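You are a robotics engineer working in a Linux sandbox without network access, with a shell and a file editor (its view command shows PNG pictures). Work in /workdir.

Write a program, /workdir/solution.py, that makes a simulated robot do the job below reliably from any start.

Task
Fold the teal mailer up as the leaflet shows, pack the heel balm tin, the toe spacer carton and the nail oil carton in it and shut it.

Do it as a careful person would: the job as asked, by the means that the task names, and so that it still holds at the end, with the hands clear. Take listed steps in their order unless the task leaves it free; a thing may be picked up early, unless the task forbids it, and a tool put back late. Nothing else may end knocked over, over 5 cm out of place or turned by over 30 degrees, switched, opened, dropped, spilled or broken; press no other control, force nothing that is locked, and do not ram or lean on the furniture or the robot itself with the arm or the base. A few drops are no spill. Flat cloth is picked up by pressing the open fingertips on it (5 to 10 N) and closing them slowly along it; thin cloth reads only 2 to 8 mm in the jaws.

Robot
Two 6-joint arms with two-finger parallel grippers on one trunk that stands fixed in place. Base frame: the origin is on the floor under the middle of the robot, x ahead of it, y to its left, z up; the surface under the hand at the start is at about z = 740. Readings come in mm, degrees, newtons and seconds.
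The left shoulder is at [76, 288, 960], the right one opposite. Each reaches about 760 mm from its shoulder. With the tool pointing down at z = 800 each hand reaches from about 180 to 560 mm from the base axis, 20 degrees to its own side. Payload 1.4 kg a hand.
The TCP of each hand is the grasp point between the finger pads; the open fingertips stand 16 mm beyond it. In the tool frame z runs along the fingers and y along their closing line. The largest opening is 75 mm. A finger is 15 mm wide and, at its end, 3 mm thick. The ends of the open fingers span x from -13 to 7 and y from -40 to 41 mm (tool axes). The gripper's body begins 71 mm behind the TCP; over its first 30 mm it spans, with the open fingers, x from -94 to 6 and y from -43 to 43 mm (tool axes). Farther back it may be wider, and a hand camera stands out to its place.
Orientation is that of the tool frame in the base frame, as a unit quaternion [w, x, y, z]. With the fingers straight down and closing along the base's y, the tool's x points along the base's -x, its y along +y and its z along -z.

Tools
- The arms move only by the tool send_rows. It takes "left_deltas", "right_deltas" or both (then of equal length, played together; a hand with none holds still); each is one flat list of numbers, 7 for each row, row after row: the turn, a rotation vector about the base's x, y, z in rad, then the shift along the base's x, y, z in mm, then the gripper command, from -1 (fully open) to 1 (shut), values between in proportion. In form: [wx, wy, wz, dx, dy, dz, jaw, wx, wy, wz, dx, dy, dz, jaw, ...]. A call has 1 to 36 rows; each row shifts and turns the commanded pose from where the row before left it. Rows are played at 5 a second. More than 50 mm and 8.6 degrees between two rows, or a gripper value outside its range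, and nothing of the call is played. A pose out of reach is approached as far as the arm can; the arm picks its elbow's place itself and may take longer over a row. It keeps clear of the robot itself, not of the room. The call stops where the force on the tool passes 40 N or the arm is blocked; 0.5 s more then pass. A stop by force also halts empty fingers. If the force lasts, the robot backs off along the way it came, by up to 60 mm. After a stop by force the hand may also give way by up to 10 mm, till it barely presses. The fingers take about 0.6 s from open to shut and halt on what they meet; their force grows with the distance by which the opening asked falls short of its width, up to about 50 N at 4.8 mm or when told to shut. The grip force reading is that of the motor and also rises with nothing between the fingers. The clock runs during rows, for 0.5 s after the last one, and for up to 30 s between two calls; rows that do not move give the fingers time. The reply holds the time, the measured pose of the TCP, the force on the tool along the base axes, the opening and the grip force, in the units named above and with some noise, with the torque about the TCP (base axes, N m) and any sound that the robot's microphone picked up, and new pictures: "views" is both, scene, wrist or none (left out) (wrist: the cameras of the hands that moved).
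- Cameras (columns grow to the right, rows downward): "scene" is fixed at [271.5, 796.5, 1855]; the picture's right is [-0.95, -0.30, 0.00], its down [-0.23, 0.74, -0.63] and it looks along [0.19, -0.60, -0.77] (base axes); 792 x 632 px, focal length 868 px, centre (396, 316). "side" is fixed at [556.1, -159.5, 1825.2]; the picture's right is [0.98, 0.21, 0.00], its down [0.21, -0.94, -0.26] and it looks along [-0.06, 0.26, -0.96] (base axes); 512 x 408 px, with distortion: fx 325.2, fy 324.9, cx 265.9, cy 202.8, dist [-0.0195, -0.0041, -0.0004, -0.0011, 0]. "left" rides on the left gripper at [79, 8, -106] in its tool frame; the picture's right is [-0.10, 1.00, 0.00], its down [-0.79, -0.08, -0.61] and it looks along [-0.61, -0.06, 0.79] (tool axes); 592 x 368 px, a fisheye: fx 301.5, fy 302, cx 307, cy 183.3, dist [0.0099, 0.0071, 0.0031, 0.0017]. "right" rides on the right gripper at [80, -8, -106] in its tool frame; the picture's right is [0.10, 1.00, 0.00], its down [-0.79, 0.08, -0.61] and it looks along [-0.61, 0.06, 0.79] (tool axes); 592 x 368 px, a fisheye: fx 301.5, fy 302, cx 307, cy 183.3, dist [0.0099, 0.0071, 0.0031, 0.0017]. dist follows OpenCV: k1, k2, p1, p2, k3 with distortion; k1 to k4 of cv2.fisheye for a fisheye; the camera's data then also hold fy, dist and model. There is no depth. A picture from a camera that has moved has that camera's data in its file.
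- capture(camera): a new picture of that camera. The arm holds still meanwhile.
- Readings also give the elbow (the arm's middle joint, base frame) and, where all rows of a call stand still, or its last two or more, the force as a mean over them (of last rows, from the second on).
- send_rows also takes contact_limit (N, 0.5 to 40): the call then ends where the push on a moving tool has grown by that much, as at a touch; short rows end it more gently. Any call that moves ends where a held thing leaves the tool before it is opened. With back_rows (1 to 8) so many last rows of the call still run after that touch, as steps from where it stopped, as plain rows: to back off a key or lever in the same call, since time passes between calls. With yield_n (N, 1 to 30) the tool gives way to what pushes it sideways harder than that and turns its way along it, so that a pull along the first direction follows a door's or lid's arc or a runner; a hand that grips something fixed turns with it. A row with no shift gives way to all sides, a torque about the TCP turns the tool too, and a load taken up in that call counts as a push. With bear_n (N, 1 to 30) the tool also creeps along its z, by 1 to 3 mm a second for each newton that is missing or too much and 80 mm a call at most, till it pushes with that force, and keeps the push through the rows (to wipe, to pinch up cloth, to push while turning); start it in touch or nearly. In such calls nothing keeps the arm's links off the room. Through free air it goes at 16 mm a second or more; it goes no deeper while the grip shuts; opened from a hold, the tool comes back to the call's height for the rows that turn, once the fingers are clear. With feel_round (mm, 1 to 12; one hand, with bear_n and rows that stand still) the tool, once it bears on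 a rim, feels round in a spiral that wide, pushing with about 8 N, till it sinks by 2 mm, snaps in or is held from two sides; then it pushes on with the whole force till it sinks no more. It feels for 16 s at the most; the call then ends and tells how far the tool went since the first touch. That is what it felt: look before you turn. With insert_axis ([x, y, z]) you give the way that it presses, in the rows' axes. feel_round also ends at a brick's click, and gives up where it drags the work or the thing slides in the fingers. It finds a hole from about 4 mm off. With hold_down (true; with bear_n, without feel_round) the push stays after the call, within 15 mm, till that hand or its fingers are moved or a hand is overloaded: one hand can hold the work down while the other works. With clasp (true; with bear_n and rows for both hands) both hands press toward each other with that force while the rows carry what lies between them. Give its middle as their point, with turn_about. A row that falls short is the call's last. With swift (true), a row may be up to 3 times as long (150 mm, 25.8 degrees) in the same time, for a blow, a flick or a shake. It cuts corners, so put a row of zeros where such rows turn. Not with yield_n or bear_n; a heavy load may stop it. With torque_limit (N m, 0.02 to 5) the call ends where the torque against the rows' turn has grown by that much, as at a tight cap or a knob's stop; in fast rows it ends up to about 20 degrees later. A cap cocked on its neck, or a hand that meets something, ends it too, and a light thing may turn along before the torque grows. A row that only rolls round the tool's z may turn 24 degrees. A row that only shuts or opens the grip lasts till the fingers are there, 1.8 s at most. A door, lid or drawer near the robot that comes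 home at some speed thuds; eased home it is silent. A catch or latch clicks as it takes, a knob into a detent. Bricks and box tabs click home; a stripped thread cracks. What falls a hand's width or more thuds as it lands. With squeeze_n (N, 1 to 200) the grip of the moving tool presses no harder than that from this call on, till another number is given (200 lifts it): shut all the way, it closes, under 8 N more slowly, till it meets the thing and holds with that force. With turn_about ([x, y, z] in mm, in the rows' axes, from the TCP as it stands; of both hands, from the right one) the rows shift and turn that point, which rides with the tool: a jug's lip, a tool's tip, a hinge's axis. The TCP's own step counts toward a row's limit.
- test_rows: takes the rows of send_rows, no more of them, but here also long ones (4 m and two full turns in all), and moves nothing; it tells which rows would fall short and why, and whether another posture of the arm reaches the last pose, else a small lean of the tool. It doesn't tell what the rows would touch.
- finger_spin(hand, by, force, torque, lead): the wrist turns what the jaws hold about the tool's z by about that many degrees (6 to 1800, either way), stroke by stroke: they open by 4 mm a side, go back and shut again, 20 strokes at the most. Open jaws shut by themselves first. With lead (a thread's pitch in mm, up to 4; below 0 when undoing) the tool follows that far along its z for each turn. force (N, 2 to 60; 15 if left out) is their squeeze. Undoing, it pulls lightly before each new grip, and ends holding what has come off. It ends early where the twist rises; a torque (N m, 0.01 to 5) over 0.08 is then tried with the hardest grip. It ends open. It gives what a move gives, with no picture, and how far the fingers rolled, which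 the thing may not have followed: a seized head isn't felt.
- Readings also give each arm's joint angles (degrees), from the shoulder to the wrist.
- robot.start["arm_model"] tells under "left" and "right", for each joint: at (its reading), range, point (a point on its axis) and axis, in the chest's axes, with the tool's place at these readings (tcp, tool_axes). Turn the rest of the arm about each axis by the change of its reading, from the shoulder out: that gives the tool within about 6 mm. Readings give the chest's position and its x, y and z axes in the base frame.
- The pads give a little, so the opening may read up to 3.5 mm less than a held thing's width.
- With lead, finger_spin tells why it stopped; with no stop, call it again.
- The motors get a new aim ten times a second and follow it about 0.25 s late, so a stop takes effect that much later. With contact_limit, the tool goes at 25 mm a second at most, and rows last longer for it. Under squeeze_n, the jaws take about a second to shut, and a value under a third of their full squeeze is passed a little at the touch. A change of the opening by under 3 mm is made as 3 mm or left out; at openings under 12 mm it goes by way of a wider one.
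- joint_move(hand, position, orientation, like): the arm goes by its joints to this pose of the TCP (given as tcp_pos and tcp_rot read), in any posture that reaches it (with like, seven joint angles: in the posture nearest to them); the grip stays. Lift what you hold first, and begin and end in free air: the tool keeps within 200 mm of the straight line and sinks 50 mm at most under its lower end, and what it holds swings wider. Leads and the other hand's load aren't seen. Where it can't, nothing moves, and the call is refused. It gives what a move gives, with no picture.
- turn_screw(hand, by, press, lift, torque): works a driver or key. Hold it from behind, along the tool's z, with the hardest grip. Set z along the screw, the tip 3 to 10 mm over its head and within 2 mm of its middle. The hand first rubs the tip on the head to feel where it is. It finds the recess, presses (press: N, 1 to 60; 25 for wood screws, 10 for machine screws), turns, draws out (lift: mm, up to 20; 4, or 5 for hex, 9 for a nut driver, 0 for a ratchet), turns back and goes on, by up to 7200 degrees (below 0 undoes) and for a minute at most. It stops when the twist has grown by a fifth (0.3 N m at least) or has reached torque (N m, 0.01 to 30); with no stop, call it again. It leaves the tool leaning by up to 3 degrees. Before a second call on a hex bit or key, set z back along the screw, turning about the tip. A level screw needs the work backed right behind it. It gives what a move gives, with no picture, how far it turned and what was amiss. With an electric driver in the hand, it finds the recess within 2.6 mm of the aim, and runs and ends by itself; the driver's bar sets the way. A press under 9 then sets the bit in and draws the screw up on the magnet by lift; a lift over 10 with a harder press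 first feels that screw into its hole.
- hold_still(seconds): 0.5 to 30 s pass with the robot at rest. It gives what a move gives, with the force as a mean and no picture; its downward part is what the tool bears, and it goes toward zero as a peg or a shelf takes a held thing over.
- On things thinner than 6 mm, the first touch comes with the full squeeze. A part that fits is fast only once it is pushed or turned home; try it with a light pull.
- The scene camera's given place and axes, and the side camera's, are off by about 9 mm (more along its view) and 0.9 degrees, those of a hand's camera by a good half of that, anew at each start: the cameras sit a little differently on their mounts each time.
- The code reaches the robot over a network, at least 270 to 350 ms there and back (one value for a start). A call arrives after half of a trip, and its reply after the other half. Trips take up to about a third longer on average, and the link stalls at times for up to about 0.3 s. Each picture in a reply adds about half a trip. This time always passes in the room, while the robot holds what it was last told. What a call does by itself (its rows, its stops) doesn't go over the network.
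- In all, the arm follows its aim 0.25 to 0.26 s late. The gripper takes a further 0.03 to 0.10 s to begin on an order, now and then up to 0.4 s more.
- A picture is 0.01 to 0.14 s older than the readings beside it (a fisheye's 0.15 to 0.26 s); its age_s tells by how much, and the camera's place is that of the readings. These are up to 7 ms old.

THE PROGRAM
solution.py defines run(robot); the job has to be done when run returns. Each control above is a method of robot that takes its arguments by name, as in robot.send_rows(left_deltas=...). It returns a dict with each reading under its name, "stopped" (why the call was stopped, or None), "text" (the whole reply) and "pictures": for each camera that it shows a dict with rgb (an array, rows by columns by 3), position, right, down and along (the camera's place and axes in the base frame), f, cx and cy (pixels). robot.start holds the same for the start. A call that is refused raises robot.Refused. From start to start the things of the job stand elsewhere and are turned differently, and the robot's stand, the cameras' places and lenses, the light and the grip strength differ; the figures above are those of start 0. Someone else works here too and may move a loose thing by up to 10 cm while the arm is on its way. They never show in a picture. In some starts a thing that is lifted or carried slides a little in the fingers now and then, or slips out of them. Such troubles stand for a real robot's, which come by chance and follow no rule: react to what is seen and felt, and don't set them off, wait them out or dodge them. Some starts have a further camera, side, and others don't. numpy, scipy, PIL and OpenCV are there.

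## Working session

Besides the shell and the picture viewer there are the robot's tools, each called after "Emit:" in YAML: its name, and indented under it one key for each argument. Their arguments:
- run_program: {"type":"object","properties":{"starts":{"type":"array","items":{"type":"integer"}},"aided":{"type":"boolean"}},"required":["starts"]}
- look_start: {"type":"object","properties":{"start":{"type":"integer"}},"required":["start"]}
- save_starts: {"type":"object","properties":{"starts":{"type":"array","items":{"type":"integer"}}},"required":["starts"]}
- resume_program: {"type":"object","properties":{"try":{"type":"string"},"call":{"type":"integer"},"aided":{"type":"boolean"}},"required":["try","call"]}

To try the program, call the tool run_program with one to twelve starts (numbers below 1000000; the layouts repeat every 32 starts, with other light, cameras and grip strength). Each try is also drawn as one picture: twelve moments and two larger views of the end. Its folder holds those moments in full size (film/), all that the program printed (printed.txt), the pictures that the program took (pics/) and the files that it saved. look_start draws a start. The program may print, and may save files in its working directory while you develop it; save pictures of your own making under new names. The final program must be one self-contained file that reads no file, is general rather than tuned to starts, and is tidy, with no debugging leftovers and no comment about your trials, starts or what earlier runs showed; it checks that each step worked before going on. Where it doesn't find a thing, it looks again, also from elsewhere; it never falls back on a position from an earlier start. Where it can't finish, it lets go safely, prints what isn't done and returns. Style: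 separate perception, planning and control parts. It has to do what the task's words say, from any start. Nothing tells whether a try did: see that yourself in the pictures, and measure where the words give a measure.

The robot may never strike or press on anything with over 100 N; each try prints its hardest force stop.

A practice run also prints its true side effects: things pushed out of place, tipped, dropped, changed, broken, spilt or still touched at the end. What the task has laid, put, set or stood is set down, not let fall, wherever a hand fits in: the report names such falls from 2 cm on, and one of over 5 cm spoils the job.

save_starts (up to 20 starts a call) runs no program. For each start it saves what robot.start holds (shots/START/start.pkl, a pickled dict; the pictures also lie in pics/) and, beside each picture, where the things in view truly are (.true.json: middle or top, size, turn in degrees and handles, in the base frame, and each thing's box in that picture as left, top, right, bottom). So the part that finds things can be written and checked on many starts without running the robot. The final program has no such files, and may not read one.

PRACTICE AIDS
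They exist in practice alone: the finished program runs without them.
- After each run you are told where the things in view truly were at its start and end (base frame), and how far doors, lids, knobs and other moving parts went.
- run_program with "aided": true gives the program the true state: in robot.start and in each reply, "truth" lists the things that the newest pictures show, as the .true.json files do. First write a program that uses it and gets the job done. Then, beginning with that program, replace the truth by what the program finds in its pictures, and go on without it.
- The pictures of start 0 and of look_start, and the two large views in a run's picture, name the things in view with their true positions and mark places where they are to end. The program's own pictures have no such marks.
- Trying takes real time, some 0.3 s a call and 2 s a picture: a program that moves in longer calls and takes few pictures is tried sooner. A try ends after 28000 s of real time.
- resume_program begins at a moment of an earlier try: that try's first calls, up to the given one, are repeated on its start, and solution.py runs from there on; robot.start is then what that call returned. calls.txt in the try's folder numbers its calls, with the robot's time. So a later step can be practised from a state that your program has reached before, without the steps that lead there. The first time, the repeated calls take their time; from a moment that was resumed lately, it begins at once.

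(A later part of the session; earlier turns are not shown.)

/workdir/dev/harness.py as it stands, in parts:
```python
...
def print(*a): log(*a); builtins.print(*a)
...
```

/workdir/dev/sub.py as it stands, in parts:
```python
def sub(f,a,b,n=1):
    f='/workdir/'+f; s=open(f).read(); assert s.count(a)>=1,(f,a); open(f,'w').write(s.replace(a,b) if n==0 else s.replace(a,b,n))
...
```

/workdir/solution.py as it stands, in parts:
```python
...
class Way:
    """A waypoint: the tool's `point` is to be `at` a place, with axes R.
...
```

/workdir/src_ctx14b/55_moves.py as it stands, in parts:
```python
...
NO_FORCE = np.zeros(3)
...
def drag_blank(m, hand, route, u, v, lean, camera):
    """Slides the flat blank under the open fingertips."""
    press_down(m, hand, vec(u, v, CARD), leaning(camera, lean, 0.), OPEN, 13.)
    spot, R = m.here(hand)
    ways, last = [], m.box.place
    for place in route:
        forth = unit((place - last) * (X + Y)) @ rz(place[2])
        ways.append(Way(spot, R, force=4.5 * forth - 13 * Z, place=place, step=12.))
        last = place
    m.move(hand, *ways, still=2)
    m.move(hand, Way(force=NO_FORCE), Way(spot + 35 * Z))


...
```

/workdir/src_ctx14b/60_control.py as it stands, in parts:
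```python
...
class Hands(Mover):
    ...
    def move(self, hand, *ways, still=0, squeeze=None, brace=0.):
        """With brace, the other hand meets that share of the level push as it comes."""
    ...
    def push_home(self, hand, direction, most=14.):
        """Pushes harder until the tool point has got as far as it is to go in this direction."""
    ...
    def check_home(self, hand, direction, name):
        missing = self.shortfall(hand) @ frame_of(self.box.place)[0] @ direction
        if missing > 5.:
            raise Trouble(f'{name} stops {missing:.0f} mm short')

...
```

```bash
cd /workdir && cat src/40_sight.py src/42_sight2.py src/44_things.py
```

```text
# ======================================================================
# Perception: pictures, and the mailer's edges in them
# ======================================================================

# What is estimated: each camera's error on its mount (shift, turn), each arm's lasting and
# passing joint offsets, the mailer's place and its crease angles.
MOUNT = {'scene': slice(0, 6), 'left': slice(6, 12), 'right': slice(12, 18)}
OFFSET = {'left': slice(18, 24), 'right': slice(24, 30)}
PLAY = {'left': slice(30, 36), 'right': slice(36, 42)}
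PLACE, ANGLES = slice(42, 45), slice(45, 45 + len(PANELS))
OUTLINE, CUT, FOLD = range(3)


class Picture:
    """A picture, white-balanced, with the lens and the given pose of its camera."""

    def __init__(self, camera, data, reading):
        self.camera = camera
        U, _, V = np.linalg.svd(np.c_[data['right'], data['down'], data['along']])
        self.R, self.p = U @ V, vec(*data['position'])
        self.focal = vec(data['f'], data.get('fy', data['f']))
        self.centre = vec(data['cx'], data['cy']) - .5
        self.fisheye = data['dist'] if data.get('model') == 'fisheye' else None
        self.joints = {hand: inverse(hand, *tool_pose(reading, hand))[0] for hand in SIDE}
        self.openings = {hand: reading[hand + '_width'] for hand in SIDE}
        rgb = cv2.GaussianBlur(data['rgb'].astype('f'), (0, 0), .7)
        high, low = rgb.max(2), rgb.min(2)
        grey = (low > 70.) & (high < 250.) & (low > .74 * high)
        if grey.sum() > 1000:
            white = np.median(rgb[grey] / rgb[grey].mean(1, keepdims=True), 0)
            rgb /= white
        self.rgb = rgb
        red, green, blue = np.moveaxis(rgb, 2, 0)
        self.shades = np.dstack([(green + blue) / 2 - red, (green + blue) / 2, np.abs(green - blue)])
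        self.hidden = np.zeros(rgb.shape[:2], 'f')

    def pose(self, states):
        """The camera's true axes and place according to (a stack of) states."""
        R, p = self.R, self.p
        if self.camera in SIDE:
            q = self.joints[self.camera]
            *_, p_read, R_read = forward(self.camera, q)
            *_, p_true, R_true = forward(self.camera, q + joint_offsets(states, self.camera))
            turn = R_true @ R_read.T
            R, p = turn @ R, p_true + turn @ (p - p_read)
        error = states[..., MOUNT[self.camera]]
        return (R @ rx(error[..., 3]) @ ry(error[..., 4]) @ rz(error[..., 5]),
                p + apply(R, error[..., :3]))

    def project(self, states, points):
        """Column and row of points (..., n, 3) of the robot's frame."""
        R, p = self.pose(states)
        seen = (points - p[..., None, :]) @ R
        if self.fisheye is None:
            return seen[..., :2] / np.maximum(seen[..., 2:], 1.) * self.focal + self.centre
        off_axis = np.linalg.norm(seen[..., :2], axis=-1, keepdims=True) + 1e-9
        angle = np.arctan2(off_axis, seen[..., 2:])
        bent = angle * np.polyval([*self.fisheye[::-1], 1.], angle ** 2)
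        return seen[..., :2] * bent / off_axis * self.focal + self.centre

    def sample(self, image, pixels, outside=0.):
        return cv2.remap(image, pixels.astype('f'), None, cv2.INTER_LINEAR,
                         borderMode=cv2.BORDER_CONSTANT, borderValue=outside)

    def mask_robot(self, state):
        """Marks the pixels in which the arms may be."""
        hidden = np.zeros(self.hidden.shape, np.uint8)
        for hand, q in self.joints.items():
            balls = arm_balls(hand, (q + joint_offsets(state, hand))[None], vec(self.openings[hand]))[0]
            keep = IS_HAND | (hand != self.camera)
            R, p = self.pose(state)
            distances = np.linalg.norm(balls - p, axis=1)
            keep &= (balls - p) @ R[:, 2] > .3 * distances
            radii = self.focal[0] * (RADII + 2.) / distances + 2.
            for centre, radius in zip(self.project(state, balls)[keep], radii[keep]):
                cv2.circle(hidden, (int(centre[0] + .5), int(centre[1] + .5)), int(radius + .5), 1, -1)
        self.hidden = cv2.morphologyEx(hidden, cv2.MORPH_CLOSE, np.ones((9, 9), np.uint8)).astype('f')

    def behind_mailer(self, state, height):
        """The pixels in which the mailer hides whatever is lower than some height."""
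        R, p = placed_frames(state)
        points = apply(R[EDGE_PANEL], EDGE_POINT) + p[EDGE_PANEL]
        pixels = np.clip(self.project(state, points), -2000., 2000.).astype(np.int32)
        high, mask = points[:, 2] > TABLE_Z + height, np.zeros(self.hidden.shape, np.uint8)
        for panel in np.unique(EDGE_PANEL[high]):
            cv2.fillPoly(mask, [pixels[high & (EDGE_PANEL == panel)]], 1)
        return mask


def tool_pose(reading, hand):
    return vec(*reading[hand + '_tcp_pos']), from_quaternion(reading[hand + '_tcp_rot'])


def joint_offsets(states, hand):
    return states[..., OFFSET[hand]] + states[..., PLAY[hand]]


def ramp(value, low, high):
    return np.clip((value - low) / (high - low), 0., 1.)


def tealness(shades):
    chroma, brightness, hue_off = np.moveaxis(shades, -1, 0)
    return ramp((chroma - .7 * hue_off) / (brightness + 8.), .15, .35)


def border_samples(spacing=5.):
    """Points on the panels' borders: panel, point, outward normal, and the crease there (0: a cut)."""
    found = []
    for i, panel in enumerate(PANELS):
        for a, b, normal in zip(panel.corners, np.roll(panel.corners, -1, 0), BORDER_NORMALS[i]):
            count = int(np.linalg.norm(b - a) / spacing)
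            for point in a + (b - a) * (np.arange(count)[:, None] + .5) / max(count, 1):
                if panel.name == 'front' and point[0] < -120. and abs(point[1]) < 13.:
                    continue        # the thumb notch
                beyond = (BORDER_NORMALS @ (point + .3 * normal) <= BORDER_OFFSETS).all(1)
                found.append((i, point, normal, max(i, int(np.argmax(beyond))) if beyond.any() else 0))
    return map(np.array, zip(*found))


EDGE_PANEL, EDGE_POINT, EDGE_NORMAL, EDGE_CREASE = border_samples()


def placed_frames(states):
    """Rotation and shift of each panel in the robot's frame."""
    R, p = panel_frames(states[..., ANGLES])
    turn = rz(states[..., PLACE][..., None, 2])
    origin = states[..., None, PLACE] * (X + Y) + TABLE_Z * Z
    return turn @ R, apply(turn, p) + origin


def first_panel(frames, eye, points):
    """The panel that each ray from the eye through a point meets first (-1: none), and how far along."""
    R, p = frames
    start = apply(transposed(R), eye - p)
    ways = (points - eye) @ R
    along = (CARD / 2 * np.sign(start[:, 2:]) - start[:, 2:]) / (ways[..., 2] + 1e-9)
    hits = start[:, None] + along[..., None] * ways
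    within = (hits @ transposed(BORDER_NORMALS) <= BORDER_OFFSETS[:, None] + .3).all(2)
    along = np.where(within & (along > 0.), along, np.inf)
    return np.where(np.isfinite(along.min(0)), along.argmin(0), -1), along.min(0)


class Edges:
    """The points of the mailer's edges that a picture should show in some state, and what it does show."""

    def __init__(self, picture, state):
        self.picture = picture
        frames = R, p = placed_frames(state)
        eye = picture.pose(state)[1]
        face = np.sign(((eye - p) * R[:, :, 2]).sum(1))[EDGE_PANEL]
        bend = np.tan(np.radians(np.minimum(state[ANGLES][EDGE_CREASE], 90.) / 2))
        local = EDGE_POINT + CARD / 2 * face[:, None] * (Z - bend[:, None] * EDGE_NORMAL)
        points = apply(R[EDGE_PANEL], local) + p[EDGE_PANEL]
        pixels = picture.project(state, points)
        index = np.nonzero(picture.sample(picture.hidden, pixels[None], 1.)[0] < .1)[0]
        panel, points, pixels = EDGE_PANEL[index], points[index], pixels[index]

        outward = apply(R[panel], EDGE_NORMAL[index])
        lengthwise, ray = np.cross(R[panel, :, 2], outward), points - eye
        across = unit(np.cross(lengthwise, ray))
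        across *= np.sign((across * outward).sum(1, keepdims=True))
        grain = np.linalg.norm(ray, axis=1) / picture.focal[0]
        (inner, _), (outer, depth), (farther, _) = (
            first_panel(frames, eye, points + across * step * grain[:, None]) for step in (-3.5, 3., 6.))
        cut_width = CARD * -(unit(ray) * outward).sum(1) / grain * (EDGE_CREASE[index] == 0)
        tilt = np.abs((R[panel, :, 2] * R[outer, :, 2]).sum(1))
        kind = np.select([(outer < 0) & (farther < 0), cut_width > 1., (outer >= 0) & (tilt < cos(35.))],
                         [OUTLINE, CUT, FOLD], -1)
        tangent = picture.project(state, points + lengthwise) - pixels
        normal = unit(tangent[:, ::-1] * (1., -1.))
        normal *= np.sign((normal * (picture.project(state, points + across) - pixels)).sum(1, keepdims=True))
        keep = (inner == panel) & (kind >= 0) & ((depth > .97) | (EDGE_CREASE[index] > 0))
        self.panel, self.local, self.kind = panel[keep], local[index][keep], kind[keep]
        self.pixels, self.normal = pixels[keep], normal[keep]
        self.noise = np.hypot(.6, .8 / grain[keep])
        self.weight = np.minimum(np.linalg.norm(tangent[keep], axis=1) / 4., .25) * vec(1., .6, .5)[self.kind]

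    def shifts(self, states, frames):
        """How far each point moves along its normal in each of a stack of states."""
        R, p = frames
        points = apply(R[:, self.panel], self.local) + p[:, self.panel]
        return ((self.picture.project(states, points) - self.pixels) * self.normal).sum(2)

    def candidates(self, reach):
        """Offsets along each normal at which there is an edge of the right kind, and their strengths."""
        n, half = len(reach), int(reach.max()) + 5
        steps = np.arange(-half, half + 1.)
        line = self.pixels[:, None] + steps[:, None] * self.normal[:, None]
        aside = (self.normal[:, ::-1] * (1., -1.))[:, None]
        shades = sum(self.picture.sample(self.picture.shades, line + k * aside) for k in (-1.5, 0., 1.5)) / 3
        free = self.picture.sample(self.picture.hidden, line, 1.) < .1

        def at(values, offset):
            return values[:, 4 + offset:len(steps) - 4 + offset]

        teal, chroma, light = tealness(shades), shades[..., 0], np.log(shades[..., 1] + 6.)
        drop = (at(chroma, -1) - at(chroma, 1)) / np.maximum(at(chroma, -3), 15.)
        slope = np.where((self.kind == FOLD)[:, None], 2.5 * np.abs(at(light, 1) - at(light, -1)), drop)
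        beyond = np.choose(self.kind[:, None], [1. - at(teal, 3), 1., at(teal, 3)])
        strength = (ramp(slope, .12, .4) * at(teal, -3) * beyond * at(free, -2) * at(free, 2))[:, 1:-1]
        before, here, after = slope[:, :-2], slope[:, 1:-1], slope[:, 2:]
        strength *= (here >= before) & (here > after) & (np.abs(steps[5:-5]) <= reach[:, None])
        offsets = steps[5:-5] + .5 * (after - before) / np.maximum(2 * here - before - after, 1e-3)
        best = np.argsort(-strength * (1. - .3 * np.abs(steps[5:-5]) / half), 1)[:, :4]
        rows = np.arange(n)[:, None]
        return np.clip(offsets[rows, best], -half, half), strength[rows, best]


class Fit:
    """The state that best explains the edges in some pictures, given a mean and a root of its covariance."""

    def __init__(self, pictures, mean, root, start=None, spreads=(1., .4, .12, .04)):
        self.pictures, self.mean, self.root = pictures, mean, root
        self.z = np.zeros(root.shape[1]) if start is None else start
        self.information = np.eye(root.shape[1])
        self.random = np.random.default_rng(0)
        self.score, self.agreement = -np.inf, 0.
        for spread in spreads:
            self.improve(spread)

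    @property
    def state(self):
        return self.mean + self.root @ self.z

    def improve(self, spread):
        """Searches along the normals, as far as this share of the uncertainty may take each point."""
        state = self.state
        self.edges = [e for e in (Edges(picture, state) for picture in self.pictures) if len(e.panel)]
        if not self.edges:
            return
        varied = state + .01 * self.root.T
        frames = placed_frames(varied)
        slopes = [100. * e.shifts(varied, frames).T for e in self.edges]
        doubts = [spread * np.linalg.norm(A, axis=1) for A in slopes]
        found = [e.candidates(np.clip(3.5 * d + 3. * e.noise, 5., 110.)) for e, d in zip(self.edges, doubts)]
        A, doubt, offsets, strengths = map(np.concatenate, (slopes, doubts, *zip(*found)))
        noise, weight, kind = (np.concatenate([getattr(e, key) for e in self.edges])
                               for key in ('noise', 'weight', 'kind'))
        steps = self.random.normal(0., 1.2 * spread, (int(4 + 20 * spread), len(self.z)))
        steps[0] = 0.
        for share in (1., .6, .35, .2, .1, .05, .02, 0., 0.):
            width = np.hypot(1.5 * noise, share * doubt)
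            misses = offsets - (steps @ A.T)[..., None]
            likeness = strengths * np.exp(-.5 * (misses / width[:, None]) ** 2)
            belief = likeness / (likeness.sum(2, keepdims=True) + .12)
            stiffness = weight / np.hypot(noise, share * doubt) ** 2
            information = np.eye(len(self.z)) + (A.T * (stiffness * belief.sum(2))[:, None]) @ A
            pull = (stiffness * (belief * offsets).sum(2)) @ A - self.z
            steps = np.linalg.solve(information, pull[..., None])[..., 0]
        match = likeness.max(2)
        scores = np.log(vec(.2, .5, .6)[kind] + 6. * match) @ weight - .5 * ((self.z + steps) ** 2).sum(1)
        best = np.argmax(scores)
        self.z, self.score, self.information = self.z + steps[best], scores[best], information[best]
        outline = weight * (kind == OUTLINE)
        self.agreement = outline @ (match[best] > .2) / (outline.sum() + 1.)
        self.match = match[best]

    def covariance(self):
        return self.root @ np.linalg.solve(self.information, self.root.T)


def root_of(covariance):
    values, vectors = np.linalg.eigh(covariance)
    keep = values > 1e-4
    return vectors[:, keep] * np.sqrt(values[keep])


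def fingertips_in(picture, predicted):
    """Column and row of the two dark fingertips near where they are predicted, or None."""
    light, found = picture.rgb.max(2), []
    for column, row in np.round(predicted).astype(int):
        window = light[row - 32:row + 48, column - 40:column + 41]
        dark = window < 1.35 * np.percentile(window[-8:], 12) + 22.
        _, labels = cv2.connectedComponents(dark.astype(np.uint8))
        finger = labels == np.argmax(np.bincount(labels[-1], dark[-1]))
        widths = finger.sum(1)
        top = int(np.argmax(widths >= 2))
        if not (0 < top < 60 and 7 <= widths[top + 8] <= 15 and 14 <= widths[top + 19] <= 27):
            return None
        found.append((column - 40 + np.nonzero(finger[top:top + 3])[1].mean(), row - 32 + top))
    return np.array(found)


MISHAPS = [(('front',), [(-18,), (18,)]),
           (('back', 'lid', 'tuck'), [(0, 0, 0), (-12, 22, 0), (-25, 50, -20), (-45, 55, -20), (0, 80, 0), (8, -20, 0)]),
           *(([f'{flank} outer', f'{flank} top', f'{flank} inner'], [(0, 40, -40), (-20, 20, 20), (20, -20, -20)])
             for flank in SIDE)]


class Sight:
    """Keeps an estimate of the cameras, the arms' offsets and the mailer up to date (a Kalman filter)."""

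    def __init__(self):
        self.doubt = np.zeros(ANGLES.stop)
        self.doubt[MOUNT['scene']] = 5., 5., 9., .7, .7, .7
        for hand in SIDE:
            self.doubt[MOUNT[hand]] = 3., 3., 5.5, .4, .4, .4
            self.doubt[OFFSET[hand]] = 1., 1.3, 1.7, 2.5, 2.5, 3.
            self.doubt[PLAY[hand]] = .25, .35, .35, .45, .45, .45
        self.mean, self.covariance = np.zeros(ANGLES.stop), np.diag(self.doubt ** 2)
        self.joints = None

    def calibrate_mount(self, picture):
        """Takes the place of the open fingertips in a hand's picture into account."""
        hand = picture.camera
        states = self.mean + np.vstack([np.zeros(len(self.mean)), .01 * np.eye(len(self.mean))])
        *_, p, R = forward(hand, picture.joints[hand] + joint_offsets(states, hand))
        tips = p[:, None] + np.array([(6.5, 39.2, 13.7), (6.5, -39.2, 13.7)]) @ transposed(R)
        pixels = picture.project(states, tips).reshape(len(states), 4)
        found = fingertips_in(picture, pixels[0].reshape(2, 2))
        if found is None:
            return False
        H = 100. * (pixels[1:] - pixels[0]).T
        gain = self.covariance @ H.T @ np.linalg.inv(H @ self.covariance @ H.T + .8 * np.eye(4))
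        self.mean += gain @ (found.ravel() - pixels[0])
        self.covariance -= gain @ H @ self.covariance
        return True

    def prepare(self, pictures):
        """Moves on to the time of new pictures; the passing offsets of an arm change with its posture."""
        kept, joints = np.where(self.doubt > 0., .999, 1.), pictures[0].joints
        for hand in self.joints or ():
            kept[PLAY[hand]] = np.exp(-np.abs(joints[hand] - self.joints[hand]).max() / 15.)
        self.mean, self.joints = self.mean * kept, joints
        self.covariance = self.covariance * np.outer(kept, kept) + np.diag((1. - kept ** 2) * self.doubt ** 2)
        for picture in pictures:
            picture.mask_robot(self.mean)

    def fit_from(self, pictures, box, place_doubt, angle_doubts, handicap=0.):
        mean, covariance = self.mean.copy(), self.covariance.copy()
        mean[PLACE], mean[ANGLES] = box.place, box.angles
        covariance[PLACE, PLACE] += np.diag(vec(1., 1., .3) ** 2) * place_doubt ** 2
        covariance[ANGLES, ANGLES] += np.diag(np.r_[0., angle_doubts[1:]] ** 2)
        for name, angle in box.locked.items():
            i = ANGLES.start + INDEX[name]
            mean[i], covariance[i], covariance[:, i] = angle, 0., 0.
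        fit = Fit(pictures, mean, root_of(covariance))
        fit.score -= handicap
        return fit

    def track(self, pictures, box, touched):
        """Finds the mailer from where it is expected; a fold that was just made may have failed."""
        before = self.mean[ANGLES]
        changed = np.abs(box.angles - before) > 4.
        doubts = np.where(changed, 9., np.where(before > 5., 3., 1.) * (1. if touched else .3))
        near = 7. if touched else 1.
        fits = [self.fit_from(pictures, box, near, doubts), self.fit_from(pictures, box, 25., doubts, 4.)]
        for i in np.nonzero(changed)[0]:
            best = max(fits, key=lambda fit: fit.score)
            for angle in {before[i], (before[i] + box.angles[i]) / 2, box.angles[i] - 18., box.angles[i] + 18.}:
                guess = Mailer(best.state[PLACE], np.where(changed, best.state[ANGLES], box.angles), box.locked)
                guess.angles[i] = angle
                fits.append(self.fit_from(pictures, guess, near, doubts, 4.))
        return max(fits, key=lambda fit: fit.score)

    def rethink(self, pictures, box, fit):
        """Tries whether creases have given way that weren't meant to."""
        for names, changes in MISHAPS:
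            if names[0] not in box.locked and self.mean[ANGLES][INDEX[names[0]]] + box[names[0]] > 20.:
                seen, doubts = Mailer(fit.state[PLACE], fit.state[ANGLES], box.locked), np.full(len(PANELS), 5.)
                doubts[[INDEX[name] for name in names]] = 12.
                guesses = [seen.folded({name: seen[name] + by for name, by in zip(names, change)}) for change in changes]
                fit = max(fit, *(self.fit_from(pictures, guess, 7., doubts, 6.) for guess in guesses), key=lambda f: f.score)
        return fit

    def search(self, pictures, box):
        """Finds the mailer wherever it is, turned any way."""
        R, p = panel_frames(box.angles)
        middle = (apply(R[EDGE_PANEL], EDGE_POINT) + p[EDGE_PANEL]).mean(0)
        doubts, fits = np.where(box.angles > 5., 6., .3), []
        for x, y in strongest_spots(pictures, self.mean, 'teal', middle[2], 200, 2):
            guesses = [box.moved(vec(x, y, yaw) - rz(yaw) @ (middle * (X + Y))) for yaw in range(-180, 180, 20)]
            rough = sorted((self.fit_from(pictures[:1], guess, 35., doubts) for guess in guesses), key=lambda fit: -fit.score)
            fits += [self.fit_from(pictures, box.moved(fit.state[PLACE]), 20., doubts) for fit in rough[:3]]
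        return max(fits, key=lambda fit: fit.score)

    def update(self, pictures, box, touched):
        """Brings the mailer's place and angles in line with new pictures; tells whether they show it."""
        first = self.joints is None
        self.prepare(pictures)
        fit = self.search(pictures, box) if first else self.track(pictures, box, touched)
        if fit.agreement < .9 and touched:
            fit = self.rethink(pictures, box, fit)
        if fit.agreement < .65:
            found = self.search(pictures, box)
            again = self.track(pictures, box.moved(found.state[PLACE]), True)
            fit = max(fit, found, again, key=lambda f: f.score + 8. * (f is fit))
        self.fit = fit
        if fit.agreement < .45:
            return False
        self.mean, self.covariance = fit.state, fit.covariance()
        box.place, box.angles = self.mean[PLACE].copy(), self.mean[ANGLES].copy()
        return True




# ======================================================================
# Perception: the table, the board and the things on it
# ======================================================================

def top_view(picture, state, image, xs, ys, height):
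    """An image of a picture as it lies on a level plane (rows along x), and where it is in sight."""
    points = np.stack(np.broadcast_arrays(xs[:, None], ys, TABLE_Z + height), -1)
    pixels = picture.project(state, points.reshape(-1, 3)).reshape(len(xs), len(ys), 2)
    return picture.sample(image, pixels), picture.sample(picture.hidden, pixels, 1.) < .1


def colour_share(picture, colour):
    """How much each pixel looks like a named colour, from 0 to 1."""
    if colour == 'teal':
        return tealness(picture.shades)
    red, green, blue = np.moveaxis(np.log(picture.rgb + 5.), 2, 0)
    r, b = red - green, blue - green
    if colour == 'white':
        return (1. - ramp(np.hypot(r, b), .09, .2)) * ramp(green, 3.4, 4.)
    if colour == 'wood':
        return ramp(np.minimum(1.6 * r, -b), .1, .18) * (1. - ramp(r, .3, .45))
    return {'orange': ramp(np.minimum(r, -b), .24, .44), 'purple': ramp(np.minimum(1.5 * r, b), .1, .35),
            'green': ramp(np.minimum(-r, -1.6 * b), .17, .35)}[colour]


def strongest_spots(pictures, state, colour, height, size, count):
    """The places on the table with the most of a colour within a square of some size."""
    xs, ys = np.arange(140., 800., 4.), np.arange(-720., 620., 4.)
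    total, seen = 0., 0.
    for picture in pictures:
        share, in_sight = top_view(picture, state, colour_share(picture, colour), xs, ys, height)
        total, seen = total + share * in_sight, seen + in_sight
    density = cv2.blur((total / (seen + .5)).astype('f'), (size // 4, size // 4))
    spots = []
    for _ in range(count):
        i, j = np.unravel_index(np.argmax(density), density.shape)
        spots.append((xs[i], ys[j]))
        cv2.circle(density, (int(j), int(i)), size // 3, 0., -1)
    return spots


def surface_points(thing):
    """Points on and around a thing (its top at z = 0): place, the way it faces, and the weights
    with which the thing's own colour there, and anything but wood or teal, speak for it."""
    def spread(half, count):
        return np.linspace(1. - half, half - 1., count)

    long, wide = thing.half
    if long == wide:
        rings = [(r * heading(a), r) for r in (8., 15., 19., 22., 26., 28.) for a in np.arange(0., 360., 300. / r)]
        return map(np.array, zip(*((point, Z, (1., .4) if r < long else (-1., -.47)) for point, r in rings)))
    rim = [(vec(x, s * wide, 0.), s * Y) for s in (1, -1) for x in spread(long, 15)]
    rim += [(vec(s * long, y, 0.), s * X) for s in (1, -1) for y in spread(wide, 8)]
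    if thing.colour == 'wood':
        points = [(point + step * out, Z, (-np.sign(step), 0.)) for point, out in rim for step in (-9., -3., 3., 9.)]
        return map(np.array, zip(*points))
    points = [(vec(x, y, 0.), Z, (1. if y > .42 * wide else -1., .4)) for x in spread(long, 13) for y in spread(wide, 10)]
    for point, out in rim:
        for step in (1.5, 4.):
            points += [(point + step * out, -out, (-.5, -.6)), (point + step * out - thing.height * Z, out, (-.5, -.6))]
        if out[1] >= 0.:
            points += [(point - share * thing.height * Z, out, (.7, 0.)) for share in (.1, .5, .9)]
    return map(np.array, zip(*points))


def find_thing(pictures, state, thing, seeds, doubt, turn_doubt=100.):
    """Fits a thing's faces to the colours in the pictures: its place, and the share of it that agrees."""
    points, normals, weights = surface_points(thing)
    evidence = []
    for picture in pictures:
        ground = np.maximum(colour_share(picture, 'wood'), colour_share(picture, 'teal'))
        layers = np.dstack([colour_share(picture, thing.colour), .5 - ground, np.ones_like(ground)])
        hidden = np.maximum(picture.hidden, picture.behind_mailer(state, thing.top))
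        evidence.append(layers * (1. - hidden)[..., None])

    def agreement(places):
        turn = rz(places[:, 2])
        world = points @ transposed(turn) + np.c_[places[:, :2], np.full(len(places), TABLE_Z + thing.top)][:, None]
        values = 0.
        for picture, image in zip(pictures, evidence):
            facing = ramp((unit(picture.pose(state)[1] - world) * (normals @ transposed(turn))).sum(2), 0., .2)
            values += picture.sample(image, picture.project(state, world)) * facing[..., None]
        coloured = np.maximum(weights[:, 0], 0.)
        colour_seen = values[..., 0] @ coloured / (values[..., 2] @ coloured + 5.)
        return ((values[..., :2] * weights).sum((1, 2)) * np.minimum(.15 + 4. * colour_seen, 1.),
                values[..., 2] @ (coloured + .5 * np.abs(weights[:, 1])))

    random = np.random.default_rng(0)
    places, scale = np.array(seeds, float), vec(doubt, doubt, turn_doubt)
    for count in (500, 300, 200, 150, 150, 100, 100, 100, 100):
        varied = np.resize(places, (count, 3)) + random.normal(0., 1., (count, 3)) * scale
        places = np.vstack([places, varied])
        places = places[np.argsort(-agreement(places)[0])[:count // 12]]
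        scale *= (.62, .62, .5 if scale[2] > 4. else .7)
    gained, possible = agreement(places[:1])
    return places[0], gained[0] / (possible[0] + 30.)


def table_edge(pictures, state, behind):
    """The x of the table's near edge, which is nearer than `behind`: a straight step from grey to anything else."""
    xs, ys = np.arange(110., behind, 2.), np.arange(-420., 480., 6.)
    support = np.zeros(len(xs) - 6)
    for picture in pictures:
        light, in_sight = top_view(picture, state, np.log(picture.rgb + 10.), xs, ys, 0.)
        grey = top_view(picture, state, colour_share(picture, 'white'), xs, ys, 0.)[0]
        teal = top_view(picture, state, colour_share(picture, 'teal'), xs, ys, 0.)[0]
        step = ramp(np.linalg.norm(light[6:] - light[:-6], axis=2), .08, .3) * ramp(light[6:, :, 1], 4.3, 4.7)
        votes = step * grey[6:] * (1. - teal[:-6]) * in_sight[6:] * in_sight[:-6]
        support += np.convolve(votes.sum(1), np.ones(5) / 5, 'same')
    return xs[3:-3][np.argmax(support)], support.max()
```

```bash
cd /workdir && cat src/50_plan.py src/52_places.py
```

```text
# ======================================================================
# Planning: hand poses, rehearsal of a move, choice of its postures
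# ======================================================================

PARK = vec(-25, 5, 90, 82, 65, -30)
ANYHOW, FROM_OUTSIDE, WITH_PALM = 1, 2, 3


class Trouble(Exception):
    """A step did not go as it should."""


class Way:
    """A waypoint: the tool's `point` is to be `at` a place, with axes R.

    What is left out stays as it was.  `force` is the push that the hand is to
    exert, `shut` tells the fingers to squeeze (`opening` is then what they are
    expected to reach), `touch` tells which panels the fingers may lie
    against, and how, and `folds` the crease angles that are expected there.
    """

    KEPT = ('at', 'R', 'point', 'opening', 'shut', 'force', 'touch')

    def __init__(self, at=None, R=None, point=None, opening=None, shut=None, force=None,
                 touch=None, folds=None, place=None, frame=None, step=25., turn=6., rows=1):
        self.at, self.R, self.point, self.opening = at, R, point, opening
        self.shut, self.force, self.touch = shut, force, touch
        self.folds, self.place, self.frame = folds or {}, place, frame
        self.step, self.turn, self.rows = step, turn, rows

    def following(self, last, place):
        """This waypoint in the robot's frame, filled in from the one before."""
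        turn, origin = frame_of(place if self.frame is None else self.frame)
        full = Way(step=self.step, turn=self.turn, rows=self.rows)
        for key in self.KEPT:
            value = getattr(self, key)
            if value is None:
                value = getattr(last, key)
            elif key in ('at', 'R', 'force'):
                value = turn @ value + (origin if key == 'at' else 0.)
            setattr(full, key, value)
        return full

    def tcp(self):
        return self.at - self.R @ self.point


def free_way(hand, q, opening):
    *_, p, R = forward(hand, q)
    return Way(p + R @ TIP, R, TIP, opening, False, np.zeros(3), {})


class Track:
    """The poses on the way from one full waypoint to the next."""

    def __init__(self, a, b, coarse=False):
        swing = turn_of(b.R @ a.R.T)
        length, angle = np.linalg.norm(b.at - a.at), np.linalg.norm(swing)
        if coarse:
            count = max(length / 30., angle / 15., 1.)
        else:
            count = max(length / b.step, angle / b.turn, np.linalg.norm(b.force - a.force) / 3.,
                        b.rows)
        self.share = share = np.arange(1., np.ceil(count) + 1.) / np.ceil(count)
        self.R = np.array([rotation(swing * t) @ a.R for t in share])
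        self.point, self.force = self.between(a.point, b.point), self.between(a.force, b.force)
        self.p = self.between(a.at, b.at) - apply(self.R, self.point)
        self.opening = self.between(a.opening, b.opening)

    def between(self, a, b):
        return a + np.multiply.outer(self.share, b - a)


class Block:
    """Something on the table that the hands and the mailer have to keep clear of."""

    def __init__(self, place, half, top):
        self.place, self.half, self.top = np.array(place, float), np.array(half, float), top

    def gap(self, points):
        turn, origin = frame_of(self.place)
        local = (points - origin) @ turn
        beside = np.maximum(np.abs(local[..., :2]) - self.half, 0.)
        return np.sqrt((beside ** 2).sum(-1) + np.maximum(local[..., 2] - self.top, 0.) ** 2)


class Item(Block):
    """One of the things to be packed; its long side lies along its yaw."""

    def __init__(self, name, colour, half, height, squeeze=None):
        super().__init__((0., 0., 0.), half, height)
        self.name, self.colour, self.height, self.squeeze = name, colour, height, squeeze
        self.round = half[0] == half[1]

    @property
    def bottom(self):
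        return self.top - self.height


def room_around(balls, places, frames, blocks, touch=None):
    """Room between an arm and each of: mailer, table, other things, trunk; per posture.

    Toward the fingertips less room is asked for, and none at the tips themselves.
    """
    turn = rz(places[:, 2])
    local = (balls[:, :-5] - np.c_[places[:, :2], np.full(len(places), TABLE_Z)][:, None]) @ turn
    beside, before = offsets_from_panels(local, frames)
    gaps = np.hypot(beside, before) - CARD / 2 - RADII[:-5]
    if touch is not None:
        pose, panel = np.nonzero(touch)
        behind = np.where((beside[pose, panel] < 1.) & (touch[pose, panel] == FROM_OUTSIDE)[:, None],
                          7. - before[pose, panel] - RADII[:-5], 99.)
        may_touch = np.where((touch[pose, panel] == WITH_PALM)[:, None], IS_HAND[:-5], IS_FINGER[:-5])
        gaps[pose, panel] = np.where(may_touch, behind, gaps[pose, panel])
    counted = FROM_TIP[:-5] > 10.
    scale = np.clip(FROM_TIP[:-5] / 50., 0.25, 1.)
    near = [gaps.min(1), local[..., 2] - RADII[:-5], np.full(local.shape[:2], 99.)]
    for block in blocks:
        near[2] = np.minimum(near[2], block.gap(balls[:, :-5]) - RADII[:-5])
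    return np.c_[np.stack([(g / scale)[:, counted].min(1) for g in near], 1),
                 gap_to_trunk(balls).min(1)]


class Mover:
    """What rehearsing a move and making it have in common."""

    def __init__(self, box, stance, blocks):
        self.box, self.stance, self.blocks = box, stance, blocks
        self.grips, self.load, self.offsets = {}, None, {hand: np.zeros(6) for hand in SIDE}

    def advance(self, hand, way, coarse=False):
        """Takes over a waypoint; gives the track to it and the mailer as it was before."""
        before = self.box.folded({})
        if way.place is not None:
            self.box.place = np.array(way.place, float)
        for name, angle in way.folds.items():
            self.box[name] = angle
        last, self.stance[hand] = self.stance[hand], way.following(self.stance[hand], self.box.place)
        return Track(last, self.stance[hand], coarse), before

    def here(self, hand):
        """Place of the hand's tool point and its axes, in the mailer's frame."""
        turn, origin = frame_of(self.box.place)
        return (self.stance[hand].at - origin) @ turn, turn.T @ self.stance[hand].R


class Rehearsal(Mover):
    """Goes through a move in thought and tells how much room it leaves."""

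    def __init__(self, start):
        super().__init__(start.box.folded({}), dict(start.stance), list(start.blocks))
        self.grips, self.load, self.offsets, self.samples = dict(start.grips), start.load, start.offsets, []

    def note(self, places, angles, moving=None, track=None):
        sample, n = {'places': places, 'angles': angles}, len(places)
        for hand, way in self.stance.items():
            touch = np.zeros((n, len(PANELS)), int)
            for name, how in way.touch.items():
                touch[:, INDEX[name]] = how
            if hand == moving:
                sample[hand] = track.p, track.R, track.opening, track.point, track.force, touch
            else:
                standing = way.tcp(), way.R, way.opening, way.point, way.force
                sample[hand] = *(np.array([part] * n, float) for part in standing), touch
        self.samples.append(sample)

    def reach(self, hand, way):
        self.stance[hand] = way.following(free_way(hand, PARK, self.stance[hand].opening), self.box.place)
        self.imagine({})

    def move(self, hand, *ways, **_):
        for way in ways:
            track, before = self.advance(hand, way, coarse=True)
            self.note(track.between(before.place, self.box.place),
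                      track.between(before.angles, self.box.angles), hand, track)

    def park(self, hand):
        self.stance[hand] = free_way(hand, PARK, self.stance[hand].opening)

    def imagine(self, folds):
        """Also asks for room with the creases at these angles."""
        self.note(self.box.place[None].copy(), self.box.folded(folds).angles[None])

    def look(self, *_, **__):
        pass

    def look_at(self, _):
        pass

    def measured(self, hand):
        return self.here(hand)[0]

    def width(self, _, expected):
        return expected

    def push_home(self, *_, **__):
        pass

    def check_home(self, *_):
        pass

    def until_clicks(self, _, attempts):
        return attempts[:1]

    def check_grip(self, *_, **__):
        pass

    def margins(self):
        """For each pose: the room of each arm (limits, four kinds of gap), then between the arms."""
        places, angles = (np.concatenate([s[key] for s in self.samples]) for key in ('places', 'angles'))
        frames = panel_frames(angles)
        columns, commanded = [], []
        for hand in SIDE:
            p, R, opening, point, force, touch = map(np.concatenate, zip(*(s[hand] for s in self.samples)))
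            q, margin = inverse(hand, p, R)
            balls = arm_balls(hand, q, opening) + (p - forward(hand, q)[4])[:, None]
            room = room_around(balls, places, frames, self.blocks, touch)
            asked = q - self.offsets[hand]
            hard = np.linalg.norm(force, axis=1) > 5.
            if hard.any():
                asked[hard] += wind_up(hand, q[hard], point[hard], force[hard])
            commanded.append(arm_balls(hand, asked, opening))
            room[:, -1] = gap_to_trunk(commanded[-1]).min(1)
            margin = np.minimum(margin, np.minimum(asked - JOINT_LOW, JOINT_HIGH - asked).min(1))
            columns += [2. * margin[:, None], room]
        return np.hstack(columns + [gap_between_arms(*commanded)[:, None]])


def tunable(**limits):
    """Marks a move whose named arguments may be chosen: (least, usual, most) for each."""
    def mark(move):
        move.limits = limits
        return move
    return mark


def rate(start, move, choice):
    """A smooth measure of the room that a move leaves, and the least room."""
    rehearsal = Rehearsal(start)
    move(rehearsal, **choice)
    margins = rehearsal.margins()
    least = margins.min()
    return least - 4. * np.log(np.exp((least - margins) / 4.).sum(1).mean()), least


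def tune(start, move, options, enough=10., trials=160):
    """The arguments for a move, near to those of one of the options, that leave room; and that room."""
    random = np.random.default_rng(0)
    names = list(move.limits)
    low, usual, high = np.array([move.limits[name] for name in names], float).reshape(-1, 3).T
    rated = []
    for option in options:
        choice = {**dict(zip(names, usual)), **option}
        rated.append((*rate(start, move, choice), choice))
        if rated[-1][1] >= enough:
            return choice, rated[-1][1]
    best = None
    for score, least, choice in sorted(rated, key=lambda r: -r[0])[:3]:
        values = first = vec(*(choice[name] for name in names))
        spread = 0.08
        for _ in range(trials if names else 0):
            change = random.normal(0., spread, len(names)) * (high - low)
            if random.random() < .2:
                change = (first - values) * random.random()
            varied = np.clip(values + change * (random.random(len(names)) < 0.4), low, high)
            trial = {**choice, **dict(zip(names, varied))}
            new_score, new_least = rate(start, move, trial)
            new_score -= 8. * (((varied - first) / (high - low)) ** 2).sum()
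            spread = np.clip(spread * (1.3 if new_score > score else 0.96), 0.02, 0.2)
            if new_score > score:
                score, least, choice, values = new_score, new_least, trial, varied
            if least >= enough:
                return choice, least
        if best is None or least > best[1]:
            best = choice, least
    return best


def free_route(start, hand, q_from, q_to, opening, bulk):
    """Postures by which an arm gets through free air from one posture to another."""
    other = start.stance[OTHER[hand]]
    other_balls = arm_balls(OTHER[hand], inverse(OTHER[hand], other.tcp(), other.R)[0][None],
                            vec(other.opening))
    R, p = panel_frames(start.box.angles)

    def room(q):
        n = len(q)
        balls = arm_balls(hand, q, np.full(n, opening))
        frames = np.broadcast_to(R, (n,) + R.shape), np.broadcast_to(p, (n,) + p.shape)
        around = room_around(balls, np.tile(start.box.place, (n, 1)), frames, start.blocks)
        tips = balls[:, FROM_TIP < 1.]
        turn, origin = frame_of(start.box.place)
        beside = np.hypot(*offsets_from_panels((tips - origin) @ turn, frames)).min((1, 2)) - bulk
        return np.c_[around, tips[..., 2].min(1) - TABLE_Z - bulk, beside, gap_between_arms(balls, other_balls)].min(1)

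    def is_free(i, j):
        share = np.linspace(0., 1., int(cost[i, j] / 15.) + 2)
        need = np.minimum(own[i] - 4. + .1 * share * cost[i, j], own[j] - 4. + .1 * (1. - share) * cost[i, j])
        return (room(nodes[i] + share[:, None] * (nodes[j] - nodes[i])) >= np.minimum(need, asked)).all()

    random = np.random.default_rng(0)
    for asked in (25., 12., 4., 2., -8.):
        nodes = np.vstack([q_from, q_to, postures_around(hand, q_from, q_to, random)])
        own, tcp = room(nodes), forward(hand, nodes)[4]
        cost = np.linalg.norm(tcp[:, None] - tcp, axis=2) + 3. * np.abs(nodes[:, None] - nodes).max(2) + 30.
        unfit, checked = np.nonzero(own[2:] < min(asked, own[:2].min() + 10.))[0] + 2, set()
        cost[unfit] = cost[:, unfit] = np.inf
        while route := shortest_route(cost):
            for i, j in set(zip(route, route[1:])) - checked:
                checked.add((i, j))
                if not is_free(i, j):
                    cost[i, j] = cost[j, i] = np.inf
                    break
            else:
                return nodes[route]
    raise Trouble(f'the {hand} arm finds no free way')


def postures_around(hand, q_from, q_to, random):
    """Postures that may serve as stages on an arm's way."""
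    postures = [PARK]
    for q in (q_from, q_to, (q_from + q_to) / 2):
        *_, tcp, axes = forward(hand, q)
        home = unit(shoulder(hand) - tcp)
        shifts = [60 * Z, 120 * Z, 190 * Z, -60 * axes[:, 2], -120 * axes[:, 2], 50 * home + 20 * Z, 100 * home + 50 * Z]
        shifts += list(random.normal(0., 70., (14, 3)) + 70 * Z)
        lifted, margin = inverse(hand, tcp + np.array(shifts), np.tile(axes, (len(shifts), 1, 1)))
        postures += list(lifted[margin > 3.]) + [q - vec(0., rise, 0., 0., 0., 0.) for rise in (8., 18.)]
        postures += [(q + PARK) / 2 + random.normal(0., 10., 6) for _ in range(4)]
    return np.clip(postures, JOINT_LOW + 2., JOINT_HIGH - 2.)


def shortest_route(cost):
    """Cheapest chain of nodes from node 0 to node 1, or None."""
    total, came_from = cost[0].copy(), np.zeros(len(cost), int)
    total[0] = 0.
    for _ in range(4):
        via = total[:, None] + cost
        better = via.min(0) < total
        came_from[better], total[better] = via.argmin(0)[better], via.min(0)[better]
    if not np.isfinite(total[1]):
        return None
    route = [1]
    while route[-1]:
        route.append(int(came_from[route[-1]]))
    return route[::-1]


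# ======================================================================
# Planning: where on the table the mailer is worked on
# ======================================================================

class Station:
    """A place at which some folds come easy, how much each of x, y and yaw matters, and
    the spots (panel, u, v) around the mailer that the fingers need there."""

    def __init__(self, ideal, scale, elbow_room=()):
        self.ideal, self.scale, self.elbow_room = vec(*ideal), vec(*scale), elbow_room

    def awkwardness(self, places):
        off = places - self.ideal
        return np.linalg.norm(np.c_[off[:, :2], wrap(off[:, 2])] / self.scale, axis=1)


FOR_END_WALLS = Station((415, 120, 89), (35, 70, 5), [('base', -150, v) for v in (-50, 0, 50)])
FOR_SIDE_WALLS = Station((380, 70, 0), (30, 60, 6), [('right inner', u, -265) for u in (-25, 10)])
FOR_THE_LID = Station((400, 85, 3), (18, 35, 7))


class Floorplan:
    """The part of the table, from its near edge to a far limit, on which the mailer may be slid."""

    ROOM = 15.

    def __init__(self, near, far):
        self.near, self.far = near, far

    def leeway(self, m, places, spots=()):
        """The room that the mailer, folded as it is, would have at each place."""
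        R, p = panel_frames(m.box.angles)
        rim = apply(R[EDGE_PANEL[::3]], EDGE_POINT[::3]) + p[EDGE_PANEL[::3]]
        rim = np.vstack([rim] + [m.box.on_panel(*spot)[0] for spot in spots])
        points = rim @ transposed(rz(places[:, 2])) + (places * (X + Y) + TABLE_Z * Z)[:, None]
        rooms = [block.gap(points) for block in m.blocks if not m.box.holds(block)]
        rooms += [self.far - points[..., 0], points[..., 0] - 130.]
        return np.minimum(np.min(rooms, (0, 2)), places[:, 0] - self.near - 35.)

    def cost(self, m, station, places):
        overhang = (self.near - places[:, 0] + HALF_DEPTH * np.abs(cos(places[:, 2]))
                    + HALF_WIDTH * np.abs(sin(places[:, 2])))
        crowding = self.ROOM - self.leeway(m, places, station.elbow_room)
        return station.awkwardness(places) + np.maximum(overhang - 5., 0.) / 10. + np.maximum(crowding / 5., 0.) ** 2

    def better_place(self, m, station, gain):
        """The best place for a station, or None if the mailer stands about as well already."""
        grid = itertools.product(np.arange(-20., 121., 10.), np.arange(-60., 261., 20.), np.arange(-1.5, 1.6, .5))
        places = station.ideal + np.array(list(grid)) * (1., 1., station.scale[2])
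        costs = self.cost(m, station, places)
        if self.cost(m, station, m.box.place[None])[0] < costs.min() + gain:
            return None
        return places[np.argmin(costs)]

    def route(self, m, goal):
        """Places by which the mailer slides to a goal clear of everything else."""
        start = m.box.place
        change = vec(*(goal - start)[:2], wrap(goal[2] - start[2]))
        share = np.linspace(0., 1., 17)[1:, None]
        wanted = np.minimum(self.leeway(m, start[None]) + 60. * share[:, 0] - 5., self.ROOM)
        rated = []
        for bulge in itertools.product((0, -25, 25, -50, 50), range(0, 201, 25), (0, -.1, .1, -.2, .2)):
            places = start + share * change + 4. * share * (1. - share) * bulge * vec(1., 1., change[2])
            lack = np.maximum(wanted - self.leeway(m, places), 0.).sum()
            rated.append((20. * lack + np.abs(bulge) @ (1., 1., 200.), places[1::2]))
        return min(rated, key=lambda entry: entry[0])[1]
```

```bash
cd /workdir && cat dev/sub.py && python3 - <<'E'
exec(open('dev/sub.py').read())
sub('src/55_moves.py',"""    m.move(hand, *ways, still=2)
    m.move(hand, Way(force=NO_FORCE), Way(spot + 35 * Z))""","""    m.move(hand, *ways, still=2)
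    m.push_home(hand, forth, 10.)
    m.move(hand, Way(force=NO_FORCE), Way(spot + 35 * Z))""")
sub('src/60_control.py',"if missing > 5.:","if missing > 7.:")
sub('src/40_sight.py',"        self.match = match[best]\n","")
sub('src/42_sight2.py',"        self.fit = fit\n","")
E
cat > mk.sh <<'E'
# usage: sh mk.sh 'python settings'
cd /workdir; cat src/[0-8]*.py dev/harness.py | sed 's/^        if fit.agreement < .45:/        self.fit = fit\n&/' > solution.py; printf '%s\n' "$1" >> solution.py; python3 -c "exec(open('solution.py').read())"
E
cat > final.sh <<'E'
cd /workdir; python3 - <<'P'
import glob
parts=[open(f).read().strip('\n') for f in sorted(glob.glob('src/*.py'))]
open('solution.py','w').write('\n\n\n'.join(parts)+'\n')
exec(open('solution.py').read())
P
E
sh final.sh; wc solution.py; grep -n "#" solution.py | grep -v "=====" ; grep -n "print\|open(" solution.py; awk 'length>120' solution.py | wc -l; python3 - <<'E'
import ast,re
src=open('/workdir/solution.py').read()
t=ast.parse(src)
names=set()
for n in ast.walk(t):
    if isinstance(n,(ast.FunctionDef,ast.ClassDef)): names.add(n.name)
    if isinstance(n,ast.Name) and isinstance(n.ctx,ast.Store): names.add(n.id)
    if isinstance(n,ast.Attribute) and isinstance(n.ctx,ast.Store): names.add(n.attr)
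    if isinstance(n,ast.arg): names.add(n.arg)
for k in sorted(names):
    if len(re.findall(r'\b'+k+r'\b',src))<2: print('unused',k)
E
```

```text
def sub(f,a,b,n=1):
    f='/workdir/'+f; s=open(f).read(); assert s.count(a)>=1,(f,a); open(f,'w').write(s.replace(a,b) if n==0 else s.replace(a,b,n))
def between(f,a,b,new):
    f='/workdir/'+f; s=open(f).read(); i=s.index(a); j=s.index(b,i) if b else len(s); open(f,'w').write(s[:i]+new+s[j:])
  2529  14463 118773 solution.py
16:# Geometry
100:# Model of the robot
107:JOINT_STIFFNESS = vec(1.25, 1.25, 1.5, .35, .23, .2)     # N m per degree
216:# Model of the mailer
363:# Perception: pictures, and the mailer's edges in them
366:# What is estimated: each camera's error on its mount (shift, turn), each arm's lasting and
367:# passing joint offsets, the mailer's place and its crease angles.
476:                    continue        # the thumb notch
757:# Perception: the table, the board and the things on it
869:# Planning: hand poses, rehearsal of a move, choice of its postures
1217:# Planning: where on the table the mailer is worked on
1285:# Planning: the moves
1935:# Control: the real arms
1938:JOINT_FRICTION = vec(.3, .65, .45, .3, .4, .4)           # degrees of lag
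1939:FLEX = 0.25                                              # mm per N that the readings don't show
2212:# The job: which step is due, and whether it has worked
2321:    # Finding things
2365:    # Moving and holding the mailer
2391:    # The folds
2263:                    print(f'{name}: {trouble}')
2277:            print(f'laying back the {load.item.name}: {trouble}')
2302:                print(f'letting go: {trouble}')
2529:    print('Not done: ' + ', '.join(undone) if undone else 'The mailer is packed and shut.')
16
unused __getitem__
unused __setitem__
unused run
```

```bash
cd /workdir && awk 'length>120 {print FILENAME":"FNR": "$0}' src/*.py; grep -n "self.edges\|calibrate_mount\|table_edge(" src/*.py
```

```text
src/42_sight2.py:20:            (('back', 'lid', 'tuck'), [(0, 0, 0), (-12, 22, 0), (-25, 50, -20), (-45, 55, -20), (0, 80, 0), (8, -20, 0)]),
src/42_sight2.py:97:                 guesses = [seen.folded({name: seen[name] + by for name, by in zip(names, change)}) for change in changes]
src/42_sight2.py:98:                 fit = max(fit, *(self.fit_from(pictures, guess, 7., doubts, 6.) for guess in guesses), key=lambda f: f.score)
src/42_sight2.py:108:             rough = sorted((self.fit_from(pictures[:1], guess, 35., doubts) for guess in guesses), key=lambda fit: -fit.score)
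src/44_things.py:59:     points = [(vec(x, y, 0.), Z, (1. if y > .42 * wide else -1., .4)) for x in spread(long, 13) for y in spread(wide, 10)]
src/50_plan.py:325:         shifts = [60 * Z, 120 * Z, 190 * Z, -60 * axes[:, 2], -120 * axes[:, 2], 50 * home + 20 * Z, 100 * home + 50 * Z]
src/55_moves.py:87:         m.move(hand, Way(aim + 20 * Z), Way(aim + 6 * Z, step=7.), Way(aim, step=2.), Way(force=-force * Z, rows=2), still=1)
src/55_moves.py:239:     m.move('right', Way(R=posture(lean_u, lean_v, camera), touch=touch, folds={'front': min(m.box['front'], 100. + lean_u)}))
src/55_moves.py:250:     m.reach('left', Way(edge - 14 * inward + 30 * Z, fork.axes(tilt), fork.outer(wide), wide, touch={'left wing': ANYHOW}))
src/55_moves.py:276:         lean, along = (np.interp(wall, (45., 115.), ends) for ends in ((first_lean, last_lean), (first_along, last_along)))
src/55_moves.py:339:     m.move(hand, pushing(angle - 25., .6), pushing(angle - 50., .3), pushing(rest, 0.), Way(clear.at, clear.R, clear.point),
src/60_control.py:71:             count = 1 + int(max(max(np.linalg.norm(row[:3]) / .146, np.linalg.norm(row[3:6]) / 48.) for row in rows.values()))
src/60_control.py:81:         deltas = {hand + '_deltas': np.ravel(list(map(row_between, [self.commanded[hand]] + poses, poses[:36]))).tolist()
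src/60_control.py:106:             if stops > 6 or max(short.values(), default=0.) > 20. or stopped and (self.load or 'left the tool' not in stopped):
src/70_job.py:120:         self.find_board([(*spot, item.place[2] + 90.) for item in (self.toe, self.nail) for spot in (middle, item.place[:2])])
src/70_job.py:224:         if self.m.clicks and self.box[hand + ' outer'] > 75. and self.box[hand + ' top'] + self.box[hand + ' inner'] > 160.:
src/40_sight.py:229:        self.edges = [e for e in (Edges(picture, state) for picture in self.pictures) if len(e.panel)]
src/40_sight.py:230:        if not self.edges:
src/40_sight.py:234:        slopes = [100. * e.shifts(varied, frames).T for e in self.edges]
src/40_sight.py:236:        found = [e.candidates(np.clip(3.5 * d + 3. * e.noise, 5., 110.)) for e, d in zip(self.edges, doubts)]
src/40_sight.py:238:        noise, weight, kind = (np.concatenate([getattr(e, key) for e in self.edges])
src/42_sight2.py:38:    def calibrate_mount(self, picture):
src/44_things.py:101:def table_edge(pictures, state, behind):
src/60_control.py:29:            self.sight.calibrate_mount(picture)
src/70_job.py:121:        near, _ = table_edge(m.pictures, m.sight.mean, self.box.place[0] - 50.)
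```

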